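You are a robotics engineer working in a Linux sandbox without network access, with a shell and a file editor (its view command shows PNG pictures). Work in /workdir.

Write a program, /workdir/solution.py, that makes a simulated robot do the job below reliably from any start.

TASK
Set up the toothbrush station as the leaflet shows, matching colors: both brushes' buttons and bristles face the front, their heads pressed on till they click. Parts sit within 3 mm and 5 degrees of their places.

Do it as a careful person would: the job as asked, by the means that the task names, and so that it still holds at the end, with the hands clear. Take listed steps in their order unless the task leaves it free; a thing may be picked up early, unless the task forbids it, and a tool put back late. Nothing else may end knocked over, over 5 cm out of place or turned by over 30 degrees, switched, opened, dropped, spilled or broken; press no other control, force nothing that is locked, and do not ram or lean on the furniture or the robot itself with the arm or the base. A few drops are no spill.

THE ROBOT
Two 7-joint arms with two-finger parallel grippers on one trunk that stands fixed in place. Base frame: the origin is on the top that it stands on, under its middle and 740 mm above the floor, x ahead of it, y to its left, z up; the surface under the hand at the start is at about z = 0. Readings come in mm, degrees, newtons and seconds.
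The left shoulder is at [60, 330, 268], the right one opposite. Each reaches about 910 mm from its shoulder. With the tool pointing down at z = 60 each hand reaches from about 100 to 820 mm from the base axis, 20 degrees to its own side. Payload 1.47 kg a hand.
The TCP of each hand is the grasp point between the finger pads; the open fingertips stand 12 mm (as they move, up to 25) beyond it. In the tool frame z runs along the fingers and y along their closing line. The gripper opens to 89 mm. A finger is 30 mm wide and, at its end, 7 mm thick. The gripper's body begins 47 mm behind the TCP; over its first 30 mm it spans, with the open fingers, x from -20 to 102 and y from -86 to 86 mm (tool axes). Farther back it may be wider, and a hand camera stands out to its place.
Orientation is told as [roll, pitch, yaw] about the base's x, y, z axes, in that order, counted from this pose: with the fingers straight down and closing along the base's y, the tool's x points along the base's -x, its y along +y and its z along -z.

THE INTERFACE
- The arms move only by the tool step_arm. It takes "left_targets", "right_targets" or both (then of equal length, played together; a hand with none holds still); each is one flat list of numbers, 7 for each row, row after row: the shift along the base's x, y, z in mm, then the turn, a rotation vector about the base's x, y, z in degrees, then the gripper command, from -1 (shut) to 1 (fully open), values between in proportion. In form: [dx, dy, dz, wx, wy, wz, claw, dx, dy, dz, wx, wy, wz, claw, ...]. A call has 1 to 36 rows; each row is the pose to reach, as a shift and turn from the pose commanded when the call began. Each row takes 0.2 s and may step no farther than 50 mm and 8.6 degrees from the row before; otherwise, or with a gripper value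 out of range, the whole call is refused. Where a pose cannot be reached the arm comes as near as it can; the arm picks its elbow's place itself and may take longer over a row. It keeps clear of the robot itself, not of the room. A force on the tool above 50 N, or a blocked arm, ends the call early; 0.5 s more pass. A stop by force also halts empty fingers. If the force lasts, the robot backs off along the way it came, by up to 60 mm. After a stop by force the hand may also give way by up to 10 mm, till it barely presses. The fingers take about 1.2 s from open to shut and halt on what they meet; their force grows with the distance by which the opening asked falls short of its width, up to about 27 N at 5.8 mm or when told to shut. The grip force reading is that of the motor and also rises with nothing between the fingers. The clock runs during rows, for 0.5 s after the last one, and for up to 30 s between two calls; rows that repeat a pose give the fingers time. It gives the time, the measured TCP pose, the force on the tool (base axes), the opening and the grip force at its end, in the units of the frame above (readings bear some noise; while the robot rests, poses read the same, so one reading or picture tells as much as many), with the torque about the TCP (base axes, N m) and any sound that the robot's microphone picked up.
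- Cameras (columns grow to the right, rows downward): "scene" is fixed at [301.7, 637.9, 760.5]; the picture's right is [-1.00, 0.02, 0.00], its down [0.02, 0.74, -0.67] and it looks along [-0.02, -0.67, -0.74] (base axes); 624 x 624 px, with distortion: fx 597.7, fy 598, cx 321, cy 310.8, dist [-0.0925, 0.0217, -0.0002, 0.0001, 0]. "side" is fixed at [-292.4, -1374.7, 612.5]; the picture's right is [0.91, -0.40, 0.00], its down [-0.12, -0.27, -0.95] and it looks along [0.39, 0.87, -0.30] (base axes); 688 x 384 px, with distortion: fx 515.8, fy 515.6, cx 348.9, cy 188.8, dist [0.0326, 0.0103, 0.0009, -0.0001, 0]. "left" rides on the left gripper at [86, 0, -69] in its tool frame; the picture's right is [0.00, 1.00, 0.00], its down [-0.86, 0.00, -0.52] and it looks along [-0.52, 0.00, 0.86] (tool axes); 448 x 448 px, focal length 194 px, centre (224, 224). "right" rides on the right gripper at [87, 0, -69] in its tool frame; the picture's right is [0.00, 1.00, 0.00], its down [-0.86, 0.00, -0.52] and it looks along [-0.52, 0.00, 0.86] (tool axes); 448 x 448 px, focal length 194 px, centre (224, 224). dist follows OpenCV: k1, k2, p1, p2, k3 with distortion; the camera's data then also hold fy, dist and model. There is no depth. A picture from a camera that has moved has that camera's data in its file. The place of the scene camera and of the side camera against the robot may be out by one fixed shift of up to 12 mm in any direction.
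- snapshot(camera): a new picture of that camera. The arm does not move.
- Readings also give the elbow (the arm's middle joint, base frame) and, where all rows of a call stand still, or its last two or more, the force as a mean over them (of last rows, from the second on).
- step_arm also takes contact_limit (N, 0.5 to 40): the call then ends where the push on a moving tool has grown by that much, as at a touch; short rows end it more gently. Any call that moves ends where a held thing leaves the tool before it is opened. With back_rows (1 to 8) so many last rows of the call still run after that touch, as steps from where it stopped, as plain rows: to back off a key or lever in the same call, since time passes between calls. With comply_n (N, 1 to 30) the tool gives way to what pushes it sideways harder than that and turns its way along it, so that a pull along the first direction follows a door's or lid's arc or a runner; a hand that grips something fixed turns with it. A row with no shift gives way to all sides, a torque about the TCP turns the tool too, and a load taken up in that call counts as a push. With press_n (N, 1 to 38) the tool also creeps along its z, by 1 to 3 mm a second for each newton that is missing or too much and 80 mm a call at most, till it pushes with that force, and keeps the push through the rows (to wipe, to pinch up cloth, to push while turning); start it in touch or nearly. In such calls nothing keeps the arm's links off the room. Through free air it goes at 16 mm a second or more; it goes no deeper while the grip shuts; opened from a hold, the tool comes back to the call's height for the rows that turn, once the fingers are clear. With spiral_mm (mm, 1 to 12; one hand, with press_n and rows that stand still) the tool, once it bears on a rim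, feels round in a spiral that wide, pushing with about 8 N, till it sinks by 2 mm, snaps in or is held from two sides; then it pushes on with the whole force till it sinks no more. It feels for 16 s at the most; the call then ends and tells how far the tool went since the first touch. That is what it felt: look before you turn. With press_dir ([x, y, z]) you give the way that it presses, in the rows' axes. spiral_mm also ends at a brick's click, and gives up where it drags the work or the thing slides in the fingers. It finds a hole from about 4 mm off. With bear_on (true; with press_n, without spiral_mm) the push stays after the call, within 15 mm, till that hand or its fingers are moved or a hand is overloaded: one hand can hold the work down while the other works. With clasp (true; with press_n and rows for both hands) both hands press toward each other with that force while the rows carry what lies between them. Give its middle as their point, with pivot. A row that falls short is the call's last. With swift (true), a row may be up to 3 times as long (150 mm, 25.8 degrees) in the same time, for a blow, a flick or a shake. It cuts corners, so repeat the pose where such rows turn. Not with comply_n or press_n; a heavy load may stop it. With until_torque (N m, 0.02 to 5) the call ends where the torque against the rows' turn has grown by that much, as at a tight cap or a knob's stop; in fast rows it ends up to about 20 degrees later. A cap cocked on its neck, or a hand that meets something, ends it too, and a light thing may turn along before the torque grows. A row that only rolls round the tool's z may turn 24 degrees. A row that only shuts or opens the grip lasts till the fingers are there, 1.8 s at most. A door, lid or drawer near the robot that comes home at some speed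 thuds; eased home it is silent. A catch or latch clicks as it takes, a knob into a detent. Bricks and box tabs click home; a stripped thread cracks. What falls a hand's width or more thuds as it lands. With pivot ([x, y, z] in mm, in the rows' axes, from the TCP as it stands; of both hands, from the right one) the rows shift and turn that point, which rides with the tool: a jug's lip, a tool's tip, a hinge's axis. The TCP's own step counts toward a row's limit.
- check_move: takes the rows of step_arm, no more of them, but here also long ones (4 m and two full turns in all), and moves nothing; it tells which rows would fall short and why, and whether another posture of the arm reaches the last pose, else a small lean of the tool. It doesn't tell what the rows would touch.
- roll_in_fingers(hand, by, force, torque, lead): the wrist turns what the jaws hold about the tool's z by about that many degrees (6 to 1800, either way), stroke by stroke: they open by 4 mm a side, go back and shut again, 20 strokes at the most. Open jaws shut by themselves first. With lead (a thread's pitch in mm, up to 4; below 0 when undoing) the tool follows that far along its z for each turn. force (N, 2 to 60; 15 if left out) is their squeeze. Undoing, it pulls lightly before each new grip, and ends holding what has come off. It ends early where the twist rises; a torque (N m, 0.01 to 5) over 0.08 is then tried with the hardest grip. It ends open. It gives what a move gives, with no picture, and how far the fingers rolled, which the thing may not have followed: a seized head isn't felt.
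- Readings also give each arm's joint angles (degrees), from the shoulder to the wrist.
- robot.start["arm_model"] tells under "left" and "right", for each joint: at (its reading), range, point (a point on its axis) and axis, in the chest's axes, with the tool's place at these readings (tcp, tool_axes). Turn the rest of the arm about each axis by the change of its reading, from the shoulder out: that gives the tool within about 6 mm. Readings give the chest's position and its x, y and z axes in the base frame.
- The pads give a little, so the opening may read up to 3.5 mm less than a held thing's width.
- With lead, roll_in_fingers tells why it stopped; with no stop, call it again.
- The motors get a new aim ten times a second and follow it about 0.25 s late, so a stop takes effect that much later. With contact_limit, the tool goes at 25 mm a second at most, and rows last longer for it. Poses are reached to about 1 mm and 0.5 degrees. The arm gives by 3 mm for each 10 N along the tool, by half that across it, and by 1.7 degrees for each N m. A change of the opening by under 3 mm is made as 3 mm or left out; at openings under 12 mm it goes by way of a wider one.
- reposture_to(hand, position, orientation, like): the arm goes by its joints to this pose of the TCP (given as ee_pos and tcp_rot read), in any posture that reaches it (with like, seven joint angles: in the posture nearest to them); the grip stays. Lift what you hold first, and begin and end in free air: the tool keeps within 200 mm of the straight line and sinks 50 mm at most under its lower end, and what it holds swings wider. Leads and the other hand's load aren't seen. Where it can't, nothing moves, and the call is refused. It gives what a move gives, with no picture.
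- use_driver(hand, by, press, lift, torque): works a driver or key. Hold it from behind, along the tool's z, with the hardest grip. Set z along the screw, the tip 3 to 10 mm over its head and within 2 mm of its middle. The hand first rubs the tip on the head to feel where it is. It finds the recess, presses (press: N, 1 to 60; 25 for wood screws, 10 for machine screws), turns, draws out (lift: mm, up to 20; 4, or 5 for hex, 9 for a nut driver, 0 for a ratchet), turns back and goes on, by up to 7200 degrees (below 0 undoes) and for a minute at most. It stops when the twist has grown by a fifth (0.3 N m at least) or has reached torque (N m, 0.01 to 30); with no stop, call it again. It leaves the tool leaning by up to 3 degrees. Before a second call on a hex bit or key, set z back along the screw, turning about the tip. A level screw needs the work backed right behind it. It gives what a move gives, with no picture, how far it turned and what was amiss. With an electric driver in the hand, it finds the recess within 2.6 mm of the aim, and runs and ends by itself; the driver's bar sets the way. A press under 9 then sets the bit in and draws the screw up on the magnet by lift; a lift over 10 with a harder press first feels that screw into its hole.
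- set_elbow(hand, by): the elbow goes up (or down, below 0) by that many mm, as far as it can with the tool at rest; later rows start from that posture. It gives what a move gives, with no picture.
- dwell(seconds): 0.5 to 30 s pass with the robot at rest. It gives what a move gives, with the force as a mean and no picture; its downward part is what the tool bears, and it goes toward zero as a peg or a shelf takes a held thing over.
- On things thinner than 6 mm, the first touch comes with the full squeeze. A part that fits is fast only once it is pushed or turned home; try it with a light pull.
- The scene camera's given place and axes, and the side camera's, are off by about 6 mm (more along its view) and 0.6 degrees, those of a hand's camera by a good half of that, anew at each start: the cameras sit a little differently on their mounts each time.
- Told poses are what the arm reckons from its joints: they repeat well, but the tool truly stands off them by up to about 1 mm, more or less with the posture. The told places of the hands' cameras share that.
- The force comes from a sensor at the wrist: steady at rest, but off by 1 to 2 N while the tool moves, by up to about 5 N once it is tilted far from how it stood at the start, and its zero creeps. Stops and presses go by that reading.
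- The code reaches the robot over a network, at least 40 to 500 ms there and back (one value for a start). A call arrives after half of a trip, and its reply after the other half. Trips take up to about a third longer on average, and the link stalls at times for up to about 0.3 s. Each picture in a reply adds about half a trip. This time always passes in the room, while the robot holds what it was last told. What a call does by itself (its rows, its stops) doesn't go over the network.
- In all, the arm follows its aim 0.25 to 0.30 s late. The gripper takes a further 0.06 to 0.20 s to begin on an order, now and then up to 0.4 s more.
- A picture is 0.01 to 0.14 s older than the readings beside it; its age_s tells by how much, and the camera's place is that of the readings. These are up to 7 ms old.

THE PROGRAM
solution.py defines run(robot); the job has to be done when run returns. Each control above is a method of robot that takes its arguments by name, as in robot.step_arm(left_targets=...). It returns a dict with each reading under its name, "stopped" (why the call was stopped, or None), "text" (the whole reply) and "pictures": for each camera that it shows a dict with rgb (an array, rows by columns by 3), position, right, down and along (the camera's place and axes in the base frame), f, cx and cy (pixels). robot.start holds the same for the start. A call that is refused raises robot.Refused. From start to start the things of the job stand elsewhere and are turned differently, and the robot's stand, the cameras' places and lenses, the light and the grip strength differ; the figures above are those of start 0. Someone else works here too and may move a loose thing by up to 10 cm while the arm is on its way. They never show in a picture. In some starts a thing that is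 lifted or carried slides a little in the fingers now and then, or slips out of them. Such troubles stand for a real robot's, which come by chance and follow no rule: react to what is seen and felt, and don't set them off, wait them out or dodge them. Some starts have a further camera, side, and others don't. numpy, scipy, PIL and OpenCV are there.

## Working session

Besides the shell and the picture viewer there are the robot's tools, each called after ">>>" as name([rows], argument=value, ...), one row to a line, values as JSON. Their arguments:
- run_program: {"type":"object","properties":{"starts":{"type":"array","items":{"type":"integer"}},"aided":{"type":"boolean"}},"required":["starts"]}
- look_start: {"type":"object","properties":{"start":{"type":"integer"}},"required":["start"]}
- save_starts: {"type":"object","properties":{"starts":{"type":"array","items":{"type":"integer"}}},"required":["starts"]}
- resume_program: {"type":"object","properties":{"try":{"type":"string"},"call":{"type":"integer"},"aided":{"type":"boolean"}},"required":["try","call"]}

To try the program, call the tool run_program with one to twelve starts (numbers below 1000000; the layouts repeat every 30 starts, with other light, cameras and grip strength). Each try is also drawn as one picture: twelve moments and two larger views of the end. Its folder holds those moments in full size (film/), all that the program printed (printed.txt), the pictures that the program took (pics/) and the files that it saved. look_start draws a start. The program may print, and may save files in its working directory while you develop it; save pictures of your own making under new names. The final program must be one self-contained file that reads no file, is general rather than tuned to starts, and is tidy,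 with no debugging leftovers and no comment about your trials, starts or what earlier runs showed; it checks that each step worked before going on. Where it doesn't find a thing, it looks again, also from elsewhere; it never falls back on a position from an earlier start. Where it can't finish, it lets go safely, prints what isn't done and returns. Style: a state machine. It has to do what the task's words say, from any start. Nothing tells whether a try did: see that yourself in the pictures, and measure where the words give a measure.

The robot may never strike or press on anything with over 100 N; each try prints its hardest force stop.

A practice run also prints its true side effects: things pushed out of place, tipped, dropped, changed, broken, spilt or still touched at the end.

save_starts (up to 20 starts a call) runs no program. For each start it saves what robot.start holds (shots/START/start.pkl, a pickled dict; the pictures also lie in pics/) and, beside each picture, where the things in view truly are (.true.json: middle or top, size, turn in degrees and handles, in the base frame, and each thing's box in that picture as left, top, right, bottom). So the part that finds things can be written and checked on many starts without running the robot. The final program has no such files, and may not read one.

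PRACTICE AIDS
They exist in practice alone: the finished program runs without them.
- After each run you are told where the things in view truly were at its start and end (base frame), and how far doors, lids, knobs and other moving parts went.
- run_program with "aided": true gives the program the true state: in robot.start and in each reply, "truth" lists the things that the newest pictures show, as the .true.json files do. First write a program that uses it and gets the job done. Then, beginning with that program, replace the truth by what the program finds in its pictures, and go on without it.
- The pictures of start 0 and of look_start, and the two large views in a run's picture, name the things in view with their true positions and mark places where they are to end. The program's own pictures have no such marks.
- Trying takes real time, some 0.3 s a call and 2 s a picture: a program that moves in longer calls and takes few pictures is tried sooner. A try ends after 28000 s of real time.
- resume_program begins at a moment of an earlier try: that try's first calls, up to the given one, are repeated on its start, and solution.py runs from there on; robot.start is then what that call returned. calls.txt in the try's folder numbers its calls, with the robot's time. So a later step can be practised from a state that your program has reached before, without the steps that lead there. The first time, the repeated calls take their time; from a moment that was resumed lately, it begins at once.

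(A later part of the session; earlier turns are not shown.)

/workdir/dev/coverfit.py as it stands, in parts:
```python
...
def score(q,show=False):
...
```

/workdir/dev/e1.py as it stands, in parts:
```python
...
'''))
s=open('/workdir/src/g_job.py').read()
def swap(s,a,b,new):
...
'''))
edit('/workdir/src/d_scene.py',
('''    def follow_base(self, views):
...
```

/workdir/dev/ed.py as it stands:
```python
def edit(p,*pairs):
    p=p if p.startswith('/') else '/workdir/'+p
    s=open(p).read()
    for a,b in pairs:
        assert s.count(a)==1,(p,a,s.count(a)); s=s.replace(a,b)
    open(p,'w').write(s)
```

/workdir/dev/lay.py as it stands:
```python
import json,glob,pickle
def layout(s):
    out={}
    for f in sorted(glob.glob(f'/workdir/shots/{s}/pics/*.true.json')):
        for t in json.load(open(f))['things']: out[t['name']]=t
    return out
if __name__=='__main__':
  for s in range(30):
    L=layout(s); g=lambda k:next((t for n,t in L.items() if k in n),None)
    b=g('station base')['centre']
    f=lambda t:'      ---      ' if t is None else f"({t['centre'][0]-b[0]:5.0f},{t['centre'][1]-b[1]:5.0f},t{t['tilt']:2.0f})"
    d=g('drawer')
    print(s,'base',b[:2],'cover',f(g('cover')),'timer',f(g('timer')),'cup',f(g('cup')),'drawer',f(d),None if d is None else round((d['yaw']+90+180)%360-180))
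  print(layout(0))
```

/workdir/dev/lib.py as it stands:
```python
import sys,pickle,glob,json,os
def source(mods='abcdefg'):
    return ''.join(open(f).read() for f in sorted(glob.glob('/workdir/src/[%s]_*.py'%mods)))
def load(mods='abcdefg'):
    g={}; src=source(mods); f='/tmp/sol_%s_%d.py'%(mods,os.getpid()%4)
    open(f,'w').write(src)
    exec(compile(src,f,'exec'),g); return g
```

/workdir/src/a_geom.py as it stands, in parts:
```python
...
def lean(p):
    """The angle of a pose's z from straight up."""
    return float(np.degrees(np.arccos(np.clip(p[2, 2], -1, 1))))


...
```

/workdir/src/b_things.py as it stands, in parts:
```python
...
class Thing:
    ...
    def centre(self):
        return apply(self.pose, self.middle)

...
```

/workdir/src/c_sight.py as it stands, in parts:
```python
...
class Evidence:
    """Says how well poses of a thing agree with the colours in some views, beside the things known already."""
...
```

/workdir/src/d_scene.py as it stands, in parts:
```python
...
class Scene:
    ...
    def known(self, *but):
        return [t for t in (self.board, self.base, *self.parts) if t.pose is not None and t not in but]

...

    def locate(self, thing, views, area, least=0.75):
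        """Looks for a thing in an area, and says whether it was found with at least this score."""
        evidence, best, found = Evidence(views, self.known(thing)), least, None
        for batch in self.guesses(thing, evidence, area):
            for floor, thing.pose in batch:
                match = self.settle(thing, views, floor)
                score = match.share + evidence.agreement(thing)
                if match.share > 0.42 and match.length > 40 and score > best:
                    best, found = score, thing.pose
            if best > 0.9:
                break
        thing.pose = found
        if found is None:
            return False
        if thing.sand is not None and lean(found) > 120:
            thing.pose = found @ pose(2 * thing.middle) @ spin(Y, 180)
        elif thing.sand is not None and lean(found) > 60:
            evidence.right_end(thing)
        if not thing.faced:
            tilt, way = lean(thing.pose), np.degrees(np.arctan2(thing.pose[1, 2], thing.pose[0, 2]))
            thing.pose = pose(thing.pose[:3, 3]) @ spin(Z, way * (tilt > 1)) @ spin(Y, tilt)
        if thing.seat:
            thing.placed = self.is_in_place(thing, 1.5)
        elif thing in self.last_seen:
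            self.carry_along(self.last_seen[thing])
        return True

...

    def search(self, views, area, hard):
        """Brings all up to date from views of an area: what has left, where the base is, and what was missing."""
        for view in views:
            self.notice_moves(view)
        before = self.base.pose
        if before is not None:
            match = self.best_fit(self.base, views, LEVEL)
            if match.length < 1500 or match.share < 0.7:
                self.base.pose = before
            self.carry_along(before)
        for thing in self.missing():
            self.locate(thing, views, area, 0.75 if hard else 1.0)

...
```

```bash
cd /workdir; cat src/g_job.py
```

```text
# ---------------------------------------------------------------------- the job

TOUCH = 6
PRESSES = (16, 24, 32)
TRIES_A_PART = 12

# Where a hand stands to look the board over, from the base and toward its own side: x, y, z, yaw, pitch.
OUTLOOKS = ((-100, 250, 260, 15, 0), (-160, 110, 235, 5, -25), (-40, 60, 235, 90, 0), (-60, 190, 240, 170, 0))
# Where it stands to look round one place.
CLOSE_LOOKS = ((-40, 0, 225, 20, 0), (0, -40, 225, 90, 0), (40, 0, 225, 170, 0))
# Where a part that meets its seat's rim is tried next, in mm along and across the line of sight.
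HOPS = 1.8 * np.array([(0, 0), (0, 0), (1, 0), (-1, 0), (0.5, 0.9), (-0.5, -0.9), (0.5, -0.9), (-0.5, 0.9), (2, 0),
                       (-2, 0), (0, 0), (1.5, 0.9), (-1.5, -0.9), (1.5, -0.9), (-1.5, 0.9), (3, 0), (-3, 0)])


class Job:
    """The state machine. Each state is a method that gives the next state, or None at the end."""

    def __init__(self, robot):
        self.robot, readings = robot, dict(robot.start)
        self.arms = [Arm(robot, readings, "right", -1), Arm(robot, readings, "left", 1)]
        self.scene = Scene()
        self.planner = Planner(self.scene, self.arms, self.make_way)
        self.views = [self.view(arm, robot.start["pictures"][arm.name]) for arm in self.arms]
        self.plan, self.pickup, self.ending, self.surveyed = None, 0, False, False
        self.tries, self.searches, self.setbacks = Counter(), Counter(), Counter()

    def run(self):
        state = self.find_station
        while state:
            try:
                state = state()
            except (Halted, self.robot.Refused):
                state = self.recover

    # ------------------------------------------------------------------ what the states share

    @property
    def held(self):
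        return next((part for part in self.scene.parts if part.holder), None)

    def view(self, arm, picture):
        return View(arm.camera, picture, arm.tool, [(gripper(round(each.gap)), each.tool) for each in self.arms])

    def look(self, arm):
        reply = self.robot.snapshot(camera=arm.name)
        arm.readings.update(reply)
        return self.view(arm, reply["pictures"][arm.name])

    def park(self, arm):
        rest = tool_pose((330, 470 * arm.side, 380), 50 * arm.side)
        if distance(arm.aim, rest) > 10:
            arm.move(self.planner.route(arm, rest, CRUISE, 45))

    def make_way(self, arm):
        self.park(next(other for other in self.arms if other is not arm))

    def go(self, arm, goal, lowest=CRUISE, stride=45):
        """Brings a hand to a pose, with the other arm out of its way."""
        self.make_way(arm)
        arm.move(self.planner.route(arm, goal, lowest, stride), stride)
        arm.lift_elbow()

    def views_round(self, arm, centre, outlooks):
        """Pictures from those of these places round a centre that the arm reaches."""
        for x, y, z, yaw, pitch in outlooks:
            at = centre[0] + x, centre[1] + y * arm.side, max(z, self.scene.unknown_height() + 50)
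            tool = tool_pose(at, yaw * arm.side, pitch)
            tool = self.planner.clear_above(arm, tool)
            if tool is not None:
                self.go(arm, tool)
                yield self.look(arm)

    def goal(self):
        """The plan's goal; a seat is taken from where it was seen last."""
        return self.planner.seat_goals(self.plan.part)[0] if self.plan.goal.length else self.plan.goal

    def tool_at(self, out):
        """The tool's pose with the held part so far out from its goal."""
        goal = self.goal()
        return pose(-goal.way * out) @ goal.pose @ spin(Z, self.plan.spin) @ inverse(self.plan.part.pose)

    def still_out(self):
        return float((self.tool_at(0) - self.plan.arm.tool)[:3, 3] @ self.goal().way)

    def has_slipped(self):
        return self.plan.arm.gap < min(self.plan.hold.width / 2, 9)

    def let_go(self, opening):
        """Opens the fingers, leaves the part where they held it, and draws the hand back."""
        arm, part = self.plan.arm, self.plan.part
        if part.holder:
            part.pose, part.holder, part.pivot = arm.tool @ part.pose, None, part.middle
        arm.set_opening(opening)
        arm.move([backed(arm.aim, 15), backed(arm.aim, 72)], 25)

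    # ------------------------------------------------------------------ finding things

    def find_station(self):
        """Finds the board and the base in the first pictures, or else in further ones from high up."""
        scene = self.scene
        for arm in (*self.arms, None):
            scene.find_board(self.views)
            if scene.board.pose is not None and any(scene.locate(scene.base, views, square(scene.board.centre, BOARD_HALF))
                                                    for views in (self.views, *([view] for view in self.views))):
                scene.calibrate(self.views, [scene.board, scene.base], (10, 6, 3, 1.5))
                return self.survey
            if arm:
                arm.move([tool_pose((300, 170 * arm.side, 380))])
                self.views.append(self.look(arm))
        return self.finish

    def survey(self):
        """Looks the board over with each hand, learns how the cameras sit, and finds the parts."""
        scene = self.scene
        for arm in self.arms:
            self.views += self.views_round(arm, scene.base.centre, OUTLOOKS)
        scene.find_board(self.views)
        scene.calibrate(self.views, [scene.base], (10, 6, 3, 1.5))
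        for part in scene.missing():
            scene.locate(part, self.views, square(scene.board.centre, BOARD_HALF + (70, 30)))
        scene.calibrate(self.views, scene.known(scene.board), (2.5, 1.5))
        scene.pegs = [part.pose[:3, 3] for part in scene.known() if part.name.endswith("head")]
        self.surveyed = True
        return self.choose

    def find(self):
        """Looks for a missing thing: round where it was seen last, then all over the board."""
        scene = self.scene
        thing = min(scene.missing(), key=lambda t: self.searches[t])
        arms = [arm for arm in self.arms if not self.held or arm is not self.held.holder]
        self.searches[thing] += 1
        if thing in scene.last_seen and self.searches[thing] == 1:
            centre, half = apply(scene.last_seen[thing], thing.middle), 200
            arm = min(arms, key=lambda a: a.strain(tool_pose((*centre[:2], CRUISE), 90 * a.side)))
            views = list(self.views_round(arm, centre, CLOSE_LOOKS))
        else:
            centre, half = scene.board.centre + (40 - 45 * self.searches[thing] % 90, 0, 0), BOARD_HALF + 130
            views = [view for arm in arms for view in self.views_round(arm, centre, OUTLOOKS)]
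        if views:
            scene.search(views, square(centre, half), hard=self.searches[thing] > 2)
        self.searches = Counter({lost: self.searches[lost] for lost in scene.missing()})
        if not self.held:
            return self.choose
        if thing.pose is None:
            return self.find if self.searches[thing] < 4 else self.finish
        return self.replan

    # ------------------------------------------------------------------ one part

    def choose(self):
        """Plans for the first part in the leaflet's order that is not in its place."""
        scene = self.scene
        part = next((part for part in scene.parts if not part.placed), None)
        if self.ending:
            return self.finish
        needed = [thing for thing in scene.missing() if thing in (part, scene.base)]
        if any(self.searches[thing] < (4 if thing in needed else 2) for thing in scene.missing()):
            return self.find
        if part is None:
            return self.inspect
        self.tries[part] += 1
        self.setbacks.clear()
        if needed or self.tries[part] > TRIES_A_PART:
            return self.finish
        self.plan = self.planner.next_step(part)
        if self.plan:
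            return self.approach
        self.tries[part] += 4
        scene.forget(part)
        return self.find

    def approach(self):
        """Looks at the part from close by, and again just before the fingers pass it, as it may have been moved."""
        plan, arm, part, scene = self.plan, self.plan.arm, self.plan.part, self.scene
        arm.opening = plan.opening
        self.go(arm, backed(part.pose @ plan.grip, look_distance(part, plan.grip, plan.opening)))
        view = self.look(arm)
        if not self.is_still_there(view) or scene.notice_moves(view):
            return self.choose
        if scene.is_staged(part):
            part.pose = pose((*part.pose[:2, 3], scene.base.pose[2, 3])) @ upright(pose(-part.pose[:3, 3]) @ part.pose)
        measured = part.pose
        arm.move([backed(measured @ plan.grip, bite(part, plan.grip, plan.opening) + out) for out in (35, 10)], 25)
        if not self.is_still_there(self.look(arm)):
            return self.choose
        part.pose = measured
        return self.grasp

    def is_still_there(self, view):
        """Measures the part that is to be taken, and says whether the plan for it holds."""
        part, before = self.plan.part, self.plan.part.pose
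        if not self.scene.confirm(part, view, LEVEL):
            return not self.scene.distrust(part, view)
        return distance(before, part.pose) < 5 and angle_between(before, part.pose) < 12

    def grasp(self):
        """Feels its way down to the part, shuts the fingers and checks their gap."""
        plan, arm, part = self.plan, self.plan.arm, self.plan.part
        tool, ready = part.pose @ plan.grip, self.scene.is_engaged(part) or self.scene.is_staged(part)
        arm.push([tool], TOUCH)
        held = inverse(arm.tool) @ part.pose
        if distance(arm.tool, tool) < 3:
            arm.set_opening(0)
        if abs(arm.gap - plan.hold.width) > (min(0.9 + 0.2 * self.planner.failures[part, arm, plan.hold], 4) if plan.hold.flat else 4):
            self.planner.failures[part, arm, plan.hold] += 4
            self.scene.forget(part)
            self.let_go(plan.opening)
            return self.choose
        part.pose, part.holder, part.pivot = pose(-Y * apply(held, plan.hold.at)[1]) @ held, arm, np.array(plan.hold.at, float)
        self.pickup = arm.aim[2, 3]
        return self.insert if ready and plan.goal.length else self.carry

    def carry(self):
        """Lifts the part clear and brings it before its goal."""
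        lowest, self.pickup = self.pickup + 35, 0
        self.go(self.plan.arm, raised(self.tool_at(self.goal().hover), 20 * (1 + self.goal().way[2])), lowest, 30)
        return self.lose if self.has_slipped() else self.align

    def align(self):
        """Measures the part in the fingers and its goal in one picture."""
        plan, scene = self.plan, self.scene
        view = self.look(plan.arm)
        if self.has_slipped():
            return self.lose
        if scene.notice_moves(view):
            return self.replan
        if not scene.measure_held(plan.part, plan.hold, view):
            return self.put_down if plan.goal.length else self.insert
        grip = inverse(plan.part.pose)
        return self.replan if distance(grip, plan.grip) > 6 or angle_between(grip, plan.grip) > 5 else self.insert

    def replan(self):
        """Plans anew for the held part, after it has slid or something has moved."""
        plan, scene = self.plan, self.scene
        self.setbacks["replan"] += 1
        if any(not self.searches[thing] for thing in scene.missing()) or scene.base.pose is None:
            return self.find
        if not plan.goal.length or self.setbacks["replan"] > 6 or plan.part.seat.on.pose is None:
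            return self.put_down
        held = plan._replace(grip=inverse(plan.part.pose))
        self.plan = self.planner.plan(plan.part, self.planner.seat_goals(plan.part), 90, held) or plan
        return self.put_down if self.plan is plan else self.carry

    def put_down(self):
        """Plans to set the held part down at a free place, to be taken afresh; at the worst just as it is held."""
        plan, part, planner = self.plan._replace(grip=inverse(self.plan.part.pose)), self.plan.part, self.planner
        place = plan.arm.tool @ part.pose
        self.setbacks["put down"] += 1
        as_held = planner.free_goals(part, place[:3, 3], pose(-place[:3, 3]) @ place)
        if self.setbacks["put down"] > 3 or not as_held:
            self.lower()
            self.scene.forget(part)
            return self.choose
        plans = (planner.plan(part, goals(part, place[:3, 3]), 120, plan)
                 for goals in (planner.free_goals, planner.lying_goals))
        self.plan = next(filter(None, plans), plan._replace(goal=as_held[0], spin=0))
        return self.carry

    def insert(self):
        """Feels the part into its seat, or down onto the board."""
        plan, arm, goal = self.plan, self.plan.arm, self.goal()
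        sight = unit(np.cross(goal.way, np.cross(arm.tool[:3, :3] @ (-0.5, 0, 0.87), goal.way)))
        hop = pose(HOPS[self.setbacks["rim"]] @ (sight, np.cross(goal.way, sight)) * bool(goal.length))
        start, reply = max(self.still_out(), 2), {"stopped": None}
        if plan.part.slides and start > goal.length > 0:
            arm.move([hop @ self.tool_at(start)], 10)
            start = goal.length - 10
            reply = arm.push([hop @ self.tool_at(start)], TOUCH / 2, 1)
        for stretch in ((start, -5), (-20,)):
            if not reply["stopped"]:
                reply = arm.push([hop @ self.tool_at(out) for out in stretch], TOUCH)
        plan.part.clicked |= plan.part.clicks and has_clicked(reply)
        if self.has_slipped():
            return self.lose
        if goal.length and self.still_out() > (3 if plan.part.slides else goal.length - 3.5):
            return self.back_off
        return self.press if goal.length and plan.part.clicks else self.release

    def back_off(self):
        """The part has met its seat's rim: that tells how far it hangs out, and it is tried a little aside."""
        arm, part, goal = self.plan.arm, self.plan.part, self.goal()
        early = self.still_out() - goal.length
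        if 2 < early < 15:
            part.pose = inverse(arm.tool) @ pose(goal.way * early) @ arm.tool @ part.pose
        self.setbacks["rim"] += 1
        spent = self.setbacks["rim"] == len(HOPS)
        afresh = spent or early >= 15 or not HOPS[self.setbacks["rim"]].any()
        arm.move([pose(-goal.way * max(5, (goal.hover - self.still_out()) * afresh)) @ arm.aim], 20)
        if spent:
            self.setbacks["rim"] = 0
            return self.put_down
        if self.setbacks["rim"] == len(HOPS) // 2 + 2:
            self.scene.forget(self.scene.base)
            return self.find
        return self.align if afresh else self.insert

    def press(self):
        """Presses a head on, harder each time, till it clicks."""
        arm, part = self.plan.arm, self.plan.part
        for limit in PRESSES:
            if not part.clicked:
                deeper = max(self.still_out(), 0) + 0.3 * limit + 2.5
                part.clicked = has_clicked(arm.push([pose(self.goal().way * deeper) @ arm.aim], limit))
        return self.release

    def release(self):
        plan, goal = self.plan, self.goal()
        self.let_go(plan.release)
        rest = self.scene.seat_pose(plan.part) if goal.length else goal.pose
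        shift = (rest - plan.part.pose)[:3, 3]
        plan.part.pose = pose(shift * np.maximum(abs(goal.way), Z).round()) @ plan.part.pose
        return self.verify

    def verify(self):
        """Looks whether the part has stayed where it was put, and is in its place."""
        part, scene = self.plan.part, self.scene
        view = self.look(self.plan.arm)
        if scene.confirm(part, view, SEATED if self.plan.goal.length else LEVEL):
            part.placed = scene.is_in_place(part, min(1.5, 0.5 * (self.tries[part] - 1)))
        else:
            scene.forget(part)
        scene.notice_moves(view)
        return self.choose

    def lose(self):
        """The part has left the fingers."""
        arm, part = self.plan.arm, self.plan.part
        part.pose, arm.opening = arm.tool @ part.pose, self.plan.release
        self.scene.forget(part)
        arm.set_opening(arm.opening)
        return self.choose

    # ------------------------------------------------------------------ trouble, and the end

    def recover(self):
        """A move was stopped, fell short or was refused."""
        self.tries["halts"] += 1
        if self.held:
            with suppress(self.robot.Refused):
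                self.plan.arm.set_opening(0)
            if self.has_slipped():
                return self.lose
        if self.tries["halts"] > 15:
            return self.give_up
        if self.held:
            self.setbacks["halt"] += 1
            return self.carry if self.setbacks["halt"] == 1 else self.put_down
        if self.plan:
            self.planner.failures[self.plan.part, self.plan.arm, self.plan.hold] += 8
        return self.choose if self.surveyed else self.find_station

    def give_up(self):
        """Sets down what is held before it ends."""
        first, self.ending = not self.ending, True
        return self.put_down if first and self.held else self.finish

    def inspect(self):
        """A last look at the whole station from the front."""
        scene, arm = self.scene, self.plan.arm
        for view in self.views_round(arm, scene.base.centre, [(-170, 0, 250, 10, -25)]):
            if not scene.notice_moves(view):
                for part in scene.parts:
                    if part.placed and scene.is_bare(part) and scene.confirm(part, view, SEATED):
                        part.placed = scene.is_in_place(part, 1.5)
        self.tries["inspections"] += 1
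        done = all(part.placed for part in scene.parts) and not scene.missing()
        return self.finish if done or self.tries["inspections"] > 3 else self.choose

    def finish(self):
        """Lowers and lets go of what is still held, takes the hands away and tells what is not done."""
        for step in (self.lower, *(partial(self.park, arm) for arm in self.arms)):
            with suppress(Halted, self.robot.Refused):
                step()
        left = [part.name for part in self.scene.parts if not part.placed]
        print("Not in place: " + ", ".join(left) if left else "The toothbrush station is set up.")

    def lower(self):
        if self.held:
            arm = self.held.holder
            for _ in range(4):
                if arm.push([raised(arm.aim, -90)], TOUCH)["stopped"]:
                    break
            self.let_go(self.plan.release)


def has_clicked(reply):
    return bool(re.search("snap|click", str(reply.get("heard"))))


def run(robot):
    Job(robot).run()
```

```bash
cd /workdir/dev; cat build.py rec.py lg.sh; wc -l mock.py; cat mock.py
```

```text
import sys; from lib import *
src=source()
if sys.argv[1:]!=['final']: src+=open('/workdir/dev/rec.py').read()
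open('/workdir/solution.py','w').write(src); print(len(src.splitlines()),'lines')


# ====================================================================== development recorder (not in the final file)
import pickle, time, traceback
np.set_printoptions(precision=1, suppress=True, linewidth=220)
TN={'board':'toothbrush board','base':'toothbrush station base','drawer':'drip drawer','sand timer':'sand timer','cover':'brush head cover','cup':'upturned gargle cup','blue handle':'blue toothbrush handle','pink handle':'pink toothbrush handle',**{c+' head':c+' brush head' for c in('green','yellow','blue','pink')}}
class Tape:
    def __init__(s,robot):
        s.r=robot; s.Refused=robot.Refused; s.truth={}; s.t=0; s.state=''; s.job=None
        s.start=dict(robot.start); s.start['pictures']={k:v for k,v in robot.start['pictures'].items() if k in('left','right')}
        s.calls=[('start',{},s.start,'',None)]; s.see(s.start)
    def see(s,r):
        s.truth.update({t['name']:t for t in r.get('truth') or []}); s.t=r.get('time_s',s.t)
    def __getattr__(s,name):
        def call(**kw):
            try: r=getattr(s.r,name)(**kw)
            except s.Refused as e:
                print('      REFUSED',name,e); s.calls.append((name,kw,None,s.state,None)); raise
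            sc=s.job.scene; belief={t.name:(None if t.pose is None else t.pose.copy(),t.holder and t.holder.name,t.placed) for t in [sc.board,sc.base]+sc.parts} if name=='snapshot' else None
            s.calls.append((name,kw,r,s.state,belief)); s.see(r); n=len(s.calls)-1
            if name=='step_arm':
                h='left' if 'left_targets' in kw else 'right'; arm=next(a for a in s.job.arms if a.name==h)
                miss=np.array(r[h+'_ee_pos'])-arm.aim[:3,3]-kw[h+'_targets'][-7:-4]
                print(f'      #{n} {h[0]} rows {len(kw[h+"_targets"])//7} lim {kw.get("contact_limit")} at',r[h+'_ee_pos'],r[h+'_tcp_rot'],'miss',miss,'F',r[h+'_contact_force'],'gap',r[h+'_finger_gap'],'elb',round(r[h+'_elbow'][2]),'J7',round(r[h+'_joint angles'][6]),(r['stopped'] or '')[:90].replace("the force on the tool changed by as much as was asked; the comman","touch"),r.get('heard',''))
            elif name=='check_move':
                if 'every row' not in r['text']: print(f'      #{n} check',r['text'][:300].replace('\n',' | '))
            elif name!='snapshot': print(f'      #{n}',name,kw)
            else: print(f'      #{n} picture {kw["camera"]}', 'readings' if 'left_ee_pos' in r else '')
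            return r
        return call
    def err(s,th):
        t=s.truth.get(TN[th.name])
        if th.pose is None: return th.name+' MISSING'
        p=th.holder.tool@th.pose if th.holder else th.pose; c=apply(p,th.middle)
        if t is None: return f'{th.name} at {c} yaw {lean_and_yaw(p)[1]:.0f} lean {lean(p):.0f}'
        return f"{th.name} err {c-t['centre']}"+(f" yaw {nearest_turn(lean_and_yaw(p)[1]-t['yaw']-90):.1f}" if th.faced else '')+f" lean {lean(p):.1f}/{t.get('tilt')}"
def run(robot):
    tape=Tape(robot); job=tape.job=Job(tape); sc=job.scene; T0=time.time(); notes=[]
    def wrap(name):
        f=getattr(job,name)
        def g():
            tape.state=name; t0=time.process_time(); p0=job.plan; del notes[:]
            try: return f()
            finally:
                p=job.plan; x=''
                if name in('choose','replan','put_down') and p and p is not p0 and p.part.pose is not None:
                    t=p.arm.aim if p.part.holder else p.part.pose@p.grip; e=p.goal.pose@spin(Z,p.spin)@p.grip
                    x=f'{p.part.name} {p.arm.name} hold z{p.hold.at[2]} pick {np.r_[p.arm.posture(t)[0][:2],p.arm.posture(t)[1:]]} place {np.r_[p.arm.posture(e)[0][:2],p.arm.posture(e)[1:]]} open {p.opening} rel {p.release} {"SEAT" if p.goal.length else "ASIDE"}'
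                elif name in('find_station','survey','find','inspect'):
                    x=''.join('\n        '+tape.err(t) for t in [sc.board,sc.base]+sc.parts*(name!='find_station'))+'\n        mounts '+str([np.round(a.camera.mount,2).tolist() for a in job.arms])
                elif p and name in('approach','align','verify','insert','press','grasp'):
                    x=tape.err(p.part)+' | '+tape.err(sc.base)
                    if name=='align' and p.part.holder: d=p.part.pose@p.grip; x+=f' | in hand {apply(p.part.pose,p.part.pivot)-apply(inverse(p.grip),p.part.pivot)} {turn_between(SAME,d)}'
                    if name in('insert','press') and p.part.holder: x+=f' | out {job.still_out():.1f}'
                    if name=='verify' and p.part.pose is not None and sc.base.pose is not None: x+=f' | off {np.array(sc.offset(p.part,p.part.pose))} placed {p.part.placed}'
                if notes and name!='survey': x+='\n        fits '+' '.join(notes)
                print(f'{tape.t:5.0f} {time.time()-T0:5.0f} {name.upper():9s} {time.process_time()-t0:.1f}s',x)
        return g
    for n in 'find_station survey find choose approach grasp carry align replan put_down insert back_off press release verify lose recover give_up inspect finish'.split():
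        if hasattr(job,n): setattr(job,n,wrap(n))
    refine,forget=sc.refine,sc.forget
    def refine2(thing,*a,**k):
        m=refine(thing,*a,**k); notes.append(f'{thing.name}:{m.share:.2f}/{m.length:.0f}'); return m
    def forget2(thing): print('      FORGET',thing.name); forget(thing)
    sc.refine,sc.forget=refine2,forget2
    try: job.run()
    except Exception: print(traceback.format_exc())
    finally: pickle.dump(tape.calls,open('tape.pkl','wb'))
#!/bin/bash
# compact log of a run
grep -v ' picture ' /workdir/runs/$1/printed.txt | grep -v 'lim None' | grep -v set_elbow | grep -v -E ' (CARRY|RELEASE) ' | sed -e 's/stopped in row \([0-9]*\) ([a-z]* hand): the force.*/TOUCH\1/' -e 's/ elb [0-9]* J7 [-0-9]*//' -e 's/ | base err [^|]*lean [0-9./]* *\(|\|$\)/ \1/' | cut -c1-${2:-200}
228 mock.py
"""offline stand-in for the robot: python mock.py START [flags m,s,d,b] [seed]"""
from dv import *
import copy
class Refused(Exception): pass
CAP={'drawer':1.7,'sand timer':1.1,'cover':3,'cup':2,'head':2.1,'handle':2}
PLAY={'drawer':1.6,'sand timer':.9,'cover':2.7,'cup':1,'head':.8,'handle':1.2}
def kind(t): return t.name if t.name in CAP else t.name.split()[-1]
MT=np.eye(4); MT[:3,:3]=np.array([[0,1,0],[-.857,0,-.515],[-.515,0,.857]]).T; MT[:3,:3]=Rotation.from_matrix(MT[:3,:3]).as_matrix(); MT[:3,3]=(86,0,-69)
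uu,vv=np.meshgrid(np.arange(448),np.arange(448)); RAYS=unit(np.stack([(uu-223.5)/194,(vv-223.5)/194,np.ones_like(uu,float)],-1))
def rgb_of(m):
    l,a,b=PALETTE[MATERIALS.index(m)] if m not in('hidden','lit') else (-1.8,.13,.13) if m=='hidden' else (.5,.135,.08); a+=-.15; b+=-.19; g=np.log(150)+l-(a+b)/3
    return np.exp([g+a,g,g+b])-10
class Mock:
    Refused=Refused
    def __init__(s,start,flags='',seed=0,verbose=False):
        s.rng=np.random.default_rng(start*100+seed); s.flags=flags; s.v=verbose; s.t=0; s.pics=0; s.log=[]; s.ncalls=0; s.spent=0; s.order=[]
        st=pickle.load(open(f'/workdir/shots/{start}/start.pkl','rb')); s.st=st; L=layout(start)
        s.W=Scene(); W=s.W
        for th in [W.board,W.base]+W.parts:
            t=L[TN[th.name]]; R=spin(Z,t['yaw']+90); tilt=t.get('tilt',0)
            if tilt>3: R=(spin(Y,-tilt) if tilt<45 else spin(Z,s.rng.uniform(0,360))@spin(Y,90))@R
            th.pose=pose(np.array(t['centre'])-apply(R,th.middle))@R
            if th is W.board: th.pose[2,3]=8
            elif tilt<=3: th.pose[2,3]=8.6
            elif tilt>45: th.pose[2,3]+=-apply(th.pose,th.corners)[:,2].min()
            else: th.pose[2,3]+=.3-apply(th.pose,th.corners)[:,2].min()
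        W.walls=make_walls(W.board); s.P=Planner(W,[],None)
        s.cmd={h:tool_of(st,h) for h in('left','right')}; s.at=dict(s.cmd); s.gap={h:88.8 for h in s.cmd}; s.held={h:None for h in s.cmd}
        s.mount={h:pose(s.rng.normal(0,1,3)*(2,2,5),s.rng.normal(0,.3,3)) for h in s.cmd}
        s.arm={h:Arm(None,st,h,1 if h=='left' else -1) for h in s.cmd}; s.moved=set(); s.fate={}
        s.start=s.readings(); s.start['arm_model']=st['arm_model']; s.start['pictures']={h:s.render(h) for h in s.cmd}
    def note(s,*a):
        m=' '.join(map(str,a))
        if not s.log or s.log[-1]!=m:
            s.log.append(m)
            if s.v: print('      MOCK',m)
    def readings(s,**k):
        r=dict(stopped=None,text='',time_s=s.t); r['chest position']=[0,0,268]
        for h,p in s.at.items():
            r[h+'_ee_pos']=list(np.round(p[:3,3],1)); r[h+'_tcp_rot']=list(np.round(Rotation.from_matrix((p@DOWN)[:3,:3]).as_euler('xyz',degrees=True),1))
            r[h+'_finger_gap']=s.gap[h]; r[h+'_joint angles']=[0]*6+[s.arm[h].posture(p)[2]-180]; r[h+'_elbow']=[0,0,500]; r[h+'_contact_force']=[0,0,0]
        r.update(k); return r
    def render(s,h):
        told=s.at[h]@MT; eye=pose(s.rng.normal(0,.3,3))@told@s.mount[h]
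        img=np.ones((448,448,3))*rgb_of('table'); dep=np.full((448,448),np.inf); items=[]
        for k in s.at: items+=[(so,s.at[k]) for so in gripper(round(s.gap[k]))[:-1]]
        for t in s.W.known(): items+=[(so,t.pose) for so in t.solids]
        items.sort(key=lambda x:x[0].material in('glass','lid'))
        for so,pl in items:
            loc=inverse(pl)@eye; c=apply(inverse(loc),so.corners)
            if (c[:,2]<5).all(): continue
            if (c[:,2]>5).all():
                u=223.5+194*c[:,:2]/c[:,2:]; lo=np.clip(np.floor(u.min(0)).astype(int),0,448); hi=np.clip(np.ceil(u.max(0)).astype(int)+1,0,448)
            else: lo,hi=(0,0),(448,448)
            sl=(slice(lo[1],hi[1]),slice(lo[0],hi[0])); r=RAYS[sl]
            if not r.size: continue
            rays=r.reshape(-1,3)@loc[:3,:3].T; d=so.hit(loc[:3,3],rays); ok=d<dep[sl].ravel()
            if not ok.any(): continue
            pts=loc[:3,3]+rays[ok]*d[ok,None]; n=so.normals[(pts@so.normals.T-so.offsets).argmax(1)]@pl[:3,:3].T
            col=(rgb_of(so.material)+10)*(.66+.34*(n@unit(np.array([-.3,.2,1]))))[:,None]-10; ok=ok.reshape(r.shape[:2])
            if so.material=='glass': col=.3*img[sl][ok]+.7*col
            img[sl][ok]=col; dep[sl][ok]=d.reshape(ok.shape)[ok]
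        img=cv2.GaussianBlur(img,(0,0),.8)+s.rng.normal(0,1.5,img.shape)
        return dict(rgb=np.clip(img,0,255).astype(np.uint8),position=told[:3,3],right=told[:3,0],down=told[:3,1],along=told[:3,2],f=194,cx=224,cy=224)
    def snapshot(s,camera):
        t0=time.process_time(); s.pics+=1; s.t+=.4; r=dict(pictures={camera:s.render(camera)}); s.spent+=time.process_time()-t0; return r
    def rows(s,kw):
        h='left' if 'left_targets' in kw else 'right'; a=np.array(kw[h+'_targets']).reshape(-1,7)
        if not 1<=len(a)<=36: s.note('REFUSED rows',len(a)); raise Refused()
        out=[]
        for r in a:
            p=pose(turn=r[3:6])@s.cmd[h]; p[:3,3]=s.cmd[h][:3,3]+r[:3]; out.append(p)
        return h,a,out
    def ok(s,h,p): return 138<s.arm[h].posture(p)[3]<645
    def check_move(s,**kw):
        h,a,rows=s.rows(kw); s.t+=.3
        bad=[i+1 for i,p in enumerate(rows) if not s.ok(h,p)]
        return dict(text='every row is in reach' if not bad else 'hand would fall short: row %d'%bad[0])
    def set_elbow(s,**k): return s.readings()
    def contact(s,h,tool,limit):
        W=s.W; part=s.held[h] and s.held[h][0]; skip=[part]
        if part:
            pl=tool@s.held[h][1]; off=W.offset(part,pl); k=kind(part)
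            if k=='drawer':
                loc=inverse(raised(W.seat_pose(part),1.8))@pl; tip=apply(loc,(72.4,0,0)); off=off._replace(beside=max(abs(tip[1]),abs(tip[2])))
            if off.beside<9 and off.short<(part.seat.length+4 if k=='drawer' else part.seat.hover) and off.lean<12:
                skip+=[W.base,part.seat.on]+([p for p in W.parts if p.placed and kind(p)=='head'] if k=='cover' else [])
                if off.short<part.seat.length:
                    if off.beside>CAP[k] and not s.inside: return 'rim %s %.1f'%(part.name,off.beside)
                    s.inside=True
                    if part.clicks and not part.clicked and off.short<12:
                        if (limit or 50)<12: return 'friction'
                        if off.short<2: part.clicked=True; s.heard='snap'
                    if off.short<0: return 'seat'
                else: s.inside=False
            else:
                pts=apply(pl,part.corners); low=pts[pts[:,2].argmin()]
                if low[2]<W.floor(low)-.6: return 'floor'
            for o in W.known(W.board,*skip):
                if np.linalg.norm(o.centre-apply(pl,part.middle))<250:
                    c=apply(inverse(pl)@o.pose,o.cloud()); c=c[((c>part.low)&(c<part.high)).all(1)]
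                    if len(c) and min(so.room(c).min() for so in part.solids)<-.8: return 'held %s hits %s'%(part.name,o.name)
        sh=bare_hand(round(s.gap[h]))
        for o in W.known(W.board,part):
            if np.linalg.norm(o.centre-tool[:3,3])<330 and sh.clearance([tool],apply(o.pose,o.cloud()),enough=-99)<-.3: return 'hand hits '+o.name
        if sh.clearance([tool],np.zeros((0,3)),W.walls,-99)<-.3: return 'hand hits wall'
    inside=False
    def drop(s,part,far):
        W=s.W; c=part.centre
        for k in range(300):
            R=spin(Z,s.rng.uniform(0,360))@spin(Y,0 if kind(part)=='drawer' else 90)@spin(Z,s.rng.choice([90,180,270]) if part.faced else 0)
            q=c+s.rng.normal(0,far+k/3,3); part.pose=pose(q-apply(R,part.middle))@R; part.pose[2,3]+=8-apply(part.pose,part.corners)[:,2].min()
            if s.free(part): return
    def free(s,part,room=6):
        W=s.W
        if (abs(apply(inverse(W.board.pose),part.centre)[:2])>BOARD_HALF-20).any(): return False
        return Shape(0,part,SAME,hand=False).clearance([part.pose],s.P.cloud(W.known(part)))>room
    def fingers(s,h,want):
        W=s.W; tool=s.at[h]
        if s.held[h]:
            if want>s.gap[h]:
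                part=s.held[h][0]; s.held[h]=None; s.gap[h]=want; off=W.offset(part,part.pose)
                if s.inside:
                    S=W.seat_pose(part); loc=inverse(S)@part.pose; lat=loc[:3,3]+off.short*part.seat.way; lat*=min(1,PLAY[kind(part)]/max(np.linalg.norm(lat),1e-6))
                    if kind(part)=='drawer': part.pose=S@pose((-max(0,off.short),lat[1],0))
                    else: part.pose=S@pose(lat+Z*(12 if part.clicks and not part.clicked else 0),Z*lean_and_yaw(loc)[1])
                    part.placed=True; s.order.append(part.name)
                else:
                    low=apply(part.pose,part.corners)[:,2].min()-W.floor(part.centre)
                    if low<5 and lean(part.pose)<8: part.pose=upright(part.pose); part.pose[2,3]=W.floor(part.centre)+.6; s.note('set down',part.name)
                    elif low<5 and lean(part.pose)>70: part.pose[2,3]-=low; s.note('laid down',part.name)
                    else: s.note('DROPPED by release',part.name,low); s.drop(part,20)
                s.inside=False
            return
        if want<s.gap[h]:
            tip=tip_reach(max(want,20))
            for p in W.parts:
                c=apply(inverse(tool)@p.pose,np.vstack([p.cloud()]+[so.points for so in p.solids])); c=c[(abs(c[:,0])<15)&(abs(c[:,1])<s.gap[h]/2+1)&(c[:,2]<tip)&(c[:,2]>tip-38)]
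                if len(c)>3 and np.ptp(c[:,1])>want:
                    rel=inverse(tool)@p.pose
                    ax=int(kind(p)=='drawer')
                    if kind(p) in('head','drawer') and abs(rel[1,ax])>.985 and np.ptp(c[:,1])<20 and (kind(p)=='drawer' or apply(inverse(rel),c)[:,2].min()>50):
                        m=c.mean(0); rel=pose(m)@pose(turn=np.degrees(np.cross(rel[:3,ax],Y*np.sign(rel[1,ax]))))@pose(-m)@rel; w=14.1 if kind(p)=='head' else 16
                        rel=pose(-Y*apply(rel,p.holds[0].at)[1])@rel
                    else: w=np.ptp(c[:,1]); rel=pose(-Y*(c[:,1].max()+c[:,1].min())/2)@rel
                    s.held[h]=[p,rel]; s.gap[h]=w; p.pose=tool@rel; s.inside=p.placed; p.placed=False; s.grab=tool[:3,3].copy(); s.grabpt=c.mean(0)
                    s.fate=dict(slide='s' in s.flags and s.rng.random()<.4,drop='d' in s.flags and s.rng.random()<.2,at=s.rng.uniform(40,200)); return
        s.gap[h]=want
    def disturb(s,h):
        W=s.W; tool=s.at[h]
        if s.held[h]:
            part,rel=s.held[h]
            if np.linalg.norm(tool[:3,3]-s.grab)>s.fate['at']:
                if s.fate.pop('slide',0):
                    d=inverse(tool)[:3,:3]@(-Z*s.rng.uniform(2,6)); d[1]=0; d[0]+=s.rng.normal(0,1.5); a=s.rng.normal(0,3)
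                    s.held[h][1]=pose(s.grabpt+d,Y*a)@pose(-s.grabpt)@rel; s.note('slide',part.name,d,round(a,1))
                if s.fate.pop('drop',0):
                    s.held[h]=None; s.gap[h]=0; s.drop(part,25); s.note('slip',part.name,part.centre); return True
        elif 'm' in s.flags and s.pics>=8:
            part=next((p for p in W.parts if not p.placed),None)
            if part and part not in s.moved and np.linalg.norm(part.centre-tool[:3,3])<s.rng.uniform(130,220):
                s.moved.add(part)
                if s.rng.random()<.4:
                    th=W.base if 'b' in s.flags and s.rng.random()<.4 else part; p0=th.pose
                    for k in range(60):
                        a=s.rng.uniform(0,6.3); th.pose=pose(s.rng.uniform(20,100)*np.array([np.cos(a),np.sin(a),0]))@p0@spin(Z,s.rng.normal(0,25 if th is part else 4))
                        if th is W.base:
                            if Shape(0,th,SAME,hand=False).clearance([th.pose],s.P.cloud([p for p in W.parts if not p.placed]))>15 and abs(th.centre[0]-W.board.centre[0]-20)<40: W.carry_along(p0); s.note('moved base',th.centre); break
                        elif lean(p0)<1 and s.free(part,12): s.note('moved',part.name,part.centre); break
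                    else: th.pose=p0
    def step_arm(s,contact_limit=None,**kw):
        t0=time.process_time(); r=s._step(contact_limit,kw); s.spent+=time.process_time()-t0; return r
    def _step(s,limit,kw):
        h,a,rows=s.rows(kw); s.ncalls+=1; s.heard=None; stop=None; s.t+=.8
        d=np.diff(np.vstack([np.zeros(6),a[:,:6]]),axis=0)
        if np.linalg.norm(d[:,:3],axis=1).max()>50 or max(angle_between(p,q) for p,q in zip([s.cmd[h]]+rows,rows))>8.6 or abs(a[:,6]).max()>1: s.note('REFUSED step'); raise Refused()
        want=(a[0,6]+1)*44.4
        if abs(want-s.gap[h])>1 and not(s.held[h] and want<s.gap[h]): s.fingers(h,want); s.t+=.5
        noise=pose(s.rng.normal(0,.33,3)) if abs(d).max()>.01 else s.at[h]@inverse(s.cmd[h])
        for row in rows:
            p0=s.cmd[h]; dist=distance(p0,row); s.t+=max(.2,dist/25 if limit else 0)
            if not s.ok(h,row): s.note('FELL SHORT',row[:3,3]); break
            w0,w1=s.arm[h].posture(p0)[2],s.arm[h].posture(row)[2]
            if abs(w0-w1)>180: s.note('WINDING',round(w0),round(w1))
            n=int(max(dist,2*angle_between(p0,row))/(.7 if limit else 12))+1
            for i in range(n):
                p=blend(p0,row,(i+1)/n); c=s.contact(h,noise@p,limit) if dist>.01 else None
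                if c and limit and not s.contact(h,s.at[h],limit): stop=c; break
                if c and not limit and c not in('seat','friction'): s.note('COLLISION',c)
                s.cmd[h]=p; s.at[h]=noise@p
                if s.held[h]: s.held[h][0].pose=s.at[h]@s.held[h][1]
            if stop:
                if stop not in('seat','friction','floor'): s.note('touch',stop)
                break
            if s.disturb(h): stop='the held thing left'; break
        k=dict(stopped=stop)
        if s.heard: k['heard']=s.heard
        return s.readings(**k)
    def verdict(s):
        W=s.W; bad=[]
        for p in W.parts:
            o=W.offset(p,p.pose)
            if max(abs(o.short),o.beside)>3 or max(o.lean,o.spun)>5 or p.clicks and not p.clicked: bad.append((p.name,np.array(o)))
        return bad
def trace(job,mock=None,verbose=True):
    def wrap(name):
        f=getattr(job,name)
        def g():
            t0=time.process_time(); sp=mock.spent
            try: return f()
            finally:
                p=job.plan; dt=time.process_time()-t0-(mock.spent-sp); x=''
                if name=='choose' and p:
                    t=p.part.pose@p.grip if p.part.pose is not None else SAME; e=p.goal.pose@spin(Z,p.spin)@p.grip
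                    x=f'{p.part.name} {p.arm.name} hold z{p.hold.at[2]} pick {np.r_[p.arm.posture(t)[0][:2],p.arm.posture(t)[1:]]} place {np.r_[p.arm.posture(e)[0][:2],p.arm.posture(e)[1:]]} open {p.opening} rel {p.release} {"SEAT" if p.goal.length else "ASIDE"}'
                if name in('survey','find'):
                    x=' '.join(f'{a.name}:{"--" if a.pose is None else np.round(np.linalg.norm(a.centre-b.centre),1)}' for a,b in zip([job.scene.base]+job.scene.parts,[mock.W.base]+mock.W.parts))
                if verbose: print(f'{mock.t:5.0f} {name:9s} {dt:4.1f}s',x)
        g.__name__=name; return g
    for n in 'find_station survey find choose approach grasp carry align replan put_down insert back_off press release verify lose recover give_up inspect finish'.split(): setattr(job,n,wrap(n))
if __name__=='__main__':
    starts=eval(sys.argv[1]); one=isinstance(starts,int); flags=sys.argv[2] if len(sys.argv)>2 else ''; seed=int(sys.argv[3]) if len(sys.argv)>3 else 0
    for st in [starts] if one else starts:
        t0=time.process_time(); m=Mock(st,flags,seed,one); job=Job(m); trace(job,m,one)
        try: job.run()
        except Exception:
            import traceback; traceback.print_exc()
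        print('START',st,flags,seed,'BAD' if m.verdict() else 'ok',m.verdict(),'sim %.0f pics %d calls %d cpu %.0f'%(m.t,m.pics,m.ncalls,time.process_time()-t0-m.spent),'' if one else m.log,flush=True)
```

```bash
cd /workdir/dev; cat ev_find.py; cat dv.py | head -60; ls; ls ../runs
```

```text
"""scores of true and false finds on the find/survey view groups"""
from show import *
def best(sc,thing,views,area):
    ev=Evidence(views,sc.known(thing)); out=[]
    for batch in sc.guesses(thing,ev,area):
        for floor,thing.pose in batch:
            m=sc.settle(thing,views,floor); out.append((m.share+ev.agreement(thing),m.share,m.length,thing.pose))
        if max(o[0] for o in out)>1.2: break
    return max([o for o in out if o[1]>.42 and o[2]>40],key=lambda o:o[0],default=None)
T={};F=[]
for run in sys.argv[1:]:
    S,cams=shots(run); mounts(run,cams); groups=[]; seen=[]
    for a,s in zip(S,S[1:]):
        if s.state=='find':
            if a.state!='find' or s.n-a.n>3: groups.append([])
            groups[-1].append(s)
    for g in groups:
        s=g[-1]; key=(s.hand,*np.round(s.view.tool[:2,3]/40))
        if key in seen or len(g)<2: continue
        seen.append(key); sc=scene_of(s.belief); views=[x.view for x in g]; c=np.mean([v.tool[:3,3] for v in views],0)
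        tt=s.truth[TN['base']]; sc.base.pose=pose(np.array(tt['centre'])-(0,0,25))@spin(Z,tt['yaw']+90)
        for t in [sc.base]+sc.parts:
            if t.holder: continue
            p0=t.pose; t.pose=None; tc=np.array(s.truth[TN[t.name]]['centre']); o=best(sc,t,views,square(c,200)); t.pose=p0
            inside=(abs(tc-c)[:2]<170).all()
            if o and np.linalg.norm(apply(o[3],t.middle)-tc)<8: T.setdefault(t.name,[]).append('%.2f/%.2f'%o[:2])
            elif o: F.append((run[4:],s.n,t.name,'%.2f/%.2f/%.0f'%o[:3],'lean %.0f'%lean(o[3]),'off %.0f'%np.linalg.norm(apply(o[3],t.middle)-tc),'IN' if inside else ''))
            elif inside: T.setdefault(t.name,[]).append('MISS%s#%d'%(run[9:],s.n))
for k,v in T.items(): print(k,' '.join(sorted(v)))
for f in F: print(*f)
"""dev helpers: views from saved data, overlays, truth poses"""
import sys,time,pickle,json; sys.path.insert(0,'/workdir/dev')
from lib import *
from lay import layout
G=load(); globals().update(G)
def tool_of(rd,h):
    r=rd[h+'_tcp_rot']; return tool_pose(rd[h+'_ee_pos'],r[2],r[1],r[0])
def mkview(cams,h,pic,rd):
    return View(cams[h],pic,tool_of(rd,h),[(gripper(int(round(rd[k+'_finger_gap']))),tool_of(rd,k)) for k in('left','right')])
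def start_views(s,cams):
    st=pickle.load(open(f'/workdir/shots/{s}/start.pkl','rb'))
    return [mkview(cams,h,st['pictures'][h],st) for h in('left','right')]
TN={'board':'toothbrush board','base':'toothbrush station base','drawer':'drip drawer','sand timer':'sand timer','cover':'brush head cover','cup':'upturned gargle cup','blue handle':'blue toothbrush handle','pink handle':'pink toothbrush handle',**{c+' head':c+' brush head' for c in('green','yellow','blue','pink')}}
def err(th,L,p=None):
    t=L.get(TN[th.name]); p=th.pose if p is None else p
    if t is None: return None
    c=apply(p,th.middle); dy=nearest_turn(lean_and_yaw(p)[1]-t['yaw']-90) if th.faced else 0
    return np.r_[c-t['centre'],dy,lean(p)-t.get('tilt',0)]
def overlay(v,things,show=None,s=2,crop=None,hands=False,reach=1.5):
    im=cv2.resize(v.rgb[...,::-1].astype(np.uint8),None,fx=s,fy=s,interpolation=cv2.INTER_CUBIC)
    def dot(u,c): cv2.circle(im,tuple(np.round(((u+.5)*s-.5)*4).astype(int)),3,c,-1,cv2.LINE_AA,2)
    for th in (show or things):
        e=find_edges(v,th,things,reach)
        if e is None: continue
        for u,m,c,st in zip(v.pixels(e.points),e.miss,e.clear,e.step): dot(u,(255,200,0) if c<.4 else (0,255,0) if abs(m-v.sway[3]*st)<.9 else (0,0,255))
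    if hands:
        for sol,pl in v.hands:
            for so in sol:
                loc=apply(inverse(v.pose)@pl,so.rings)
                if (loc[...,2]>10).all():
                    u=((v.pixels(loc)+.5)*s-.5).astype(np.int32); cv2.polylines(im,[np.ascontiguousarray(q) for q in list(u)+list(u.transpose(1,0,2))],True,(0,255,255),1)
    if crop is not None: im=im[crop[1]*s:crop[3]*s,crop[0]*s:crop[2]*s]
    return np.ascontiguousarray(im[::-1,::-1])
def sheet(ims,cols=3,out='/tmp/m.png'):
    ims=list(ims)
    while len(ims)%cols: ims.append(np.zeros_like(ims[0]))
    cv2.imwrite(out,np.vstack([np.hstack(ims[i:i+cols]) for i in range(0,len(ims),cols)]))
np.set_printoptions(precision=1,suppress=True,linewidth=200)
def true_things(L):
    board=make_board(); base=make_base(); parts=make_parts(base); out=[]
    for th in [board,base]+parts:
        t=L.get(TN[th.name])
        if t is None or (t.get('tilt',0)>3 and th.name!='drawer'): continue
        R=spin(Z,t['yaw']+90); th.pose=pose(np.array(t['centre'])-apply(R,th.middle))@R
        if th is board: th.pose[2,3]=8
        out.append(th)
    return out
P0.pkl
base.py
build.py
colors.py
coverfit.py
d_.py
dv.py
e1.py
e2.py
e3.py
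e4.py
e5.py
e6.py
e7.py
e8.py
e9.py
ed.py
ev_find.py
ev_gone.py
exp1.py
lay.py
lg.sh
lib.py
m1.py
m2.py
meas.py
mock.py
mont.py
mounts.pkl
moves.py
pl.py
rec.py
rect.py
show.py
t.py
t1.py
t10.py
t11.py
t2.py
t20.py
t21.py
t3.py
t4.py
t5.py
t6.py
t7.py
t8.py
t9.py
tp.py
003_start0
004_start0
005_start0
006_start0
007_start2
008_start9
009_start9
010_start9
011_start9
012_start9
013_start9
014_start9
015_start0
015_start9
016_start0
016_start9
017_start0
017_start9
018_start0
019_start32
019_start37
019_start48
019_start51
```

```bash
cd /workdir/dev; cat ed.py; python - <<'E'
from ed import edit
edit('/workdir/src/d_scene.py',
('''    def locate(self, thing, views, area, least=0.75):
        """Looks for a thing in an area, and says whether it was found with at least this score."""
        evidence, best, found = Evidence(views, self.known(thing)), least, None
''','''    def locate(self, thing, views, area, wary=False):
        """Looks for a thing in an area and says whether it was found. When wary, a leaning pose has to match well."""
        evidence, best, found = Evidence(views, self.known(thing)), 0.75 if wary else 0.68, None
'''),
('''                if match.share > 0.42 and match.length > 40 and score > best:
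''','''                share, length = (0.62, 100) if wary and lean(thing.pose) > 1 else (0.42, 40)
                inside = np.allclose(np.clip(thing.centre[:2], *area), thing.centre[:2], atol=30)
                if inside and match.share > share and match.length > length and score > best:
'''),
('''    def search(self, views, area, hard):''','''    def search(self, views, area, wary):'''),
('''self.locate(thing, views, area, 0.75 if hard else 1.0)''','''self.locate(thing, views, area, wary)'''))
edit('/workdir/src/g_job.py',('hard=self.searches[thing] > 2','wary=self.searches[thing] < 3'))
E
export OMP_NUM_THREADS=1; (python mock.py "range(0,30,2)" > /tmp/mk_a.txt 2>&1 &  python mock.py "range(1,30,2)" > /tmp/mk_b.txt 2>&1; wait); cat /tmp/mk_a.txt /tmp/mk_b.txt | grep -v 'is set up' | cut -c1-220
```

```text
def edit(p,*pairs):
    p=p if p.startswith('/') else '/workdir/'+p
    s=open(p).read()
    for a,b in pairs:
        assert s.count(a)==1,(p,a,s.count(a)); s=s.replace(a,b)
    open(p,'w').write(s)
Still running in the background as job /tmp/bash_jobs.1000/27054debe610 (pid 5307).
```

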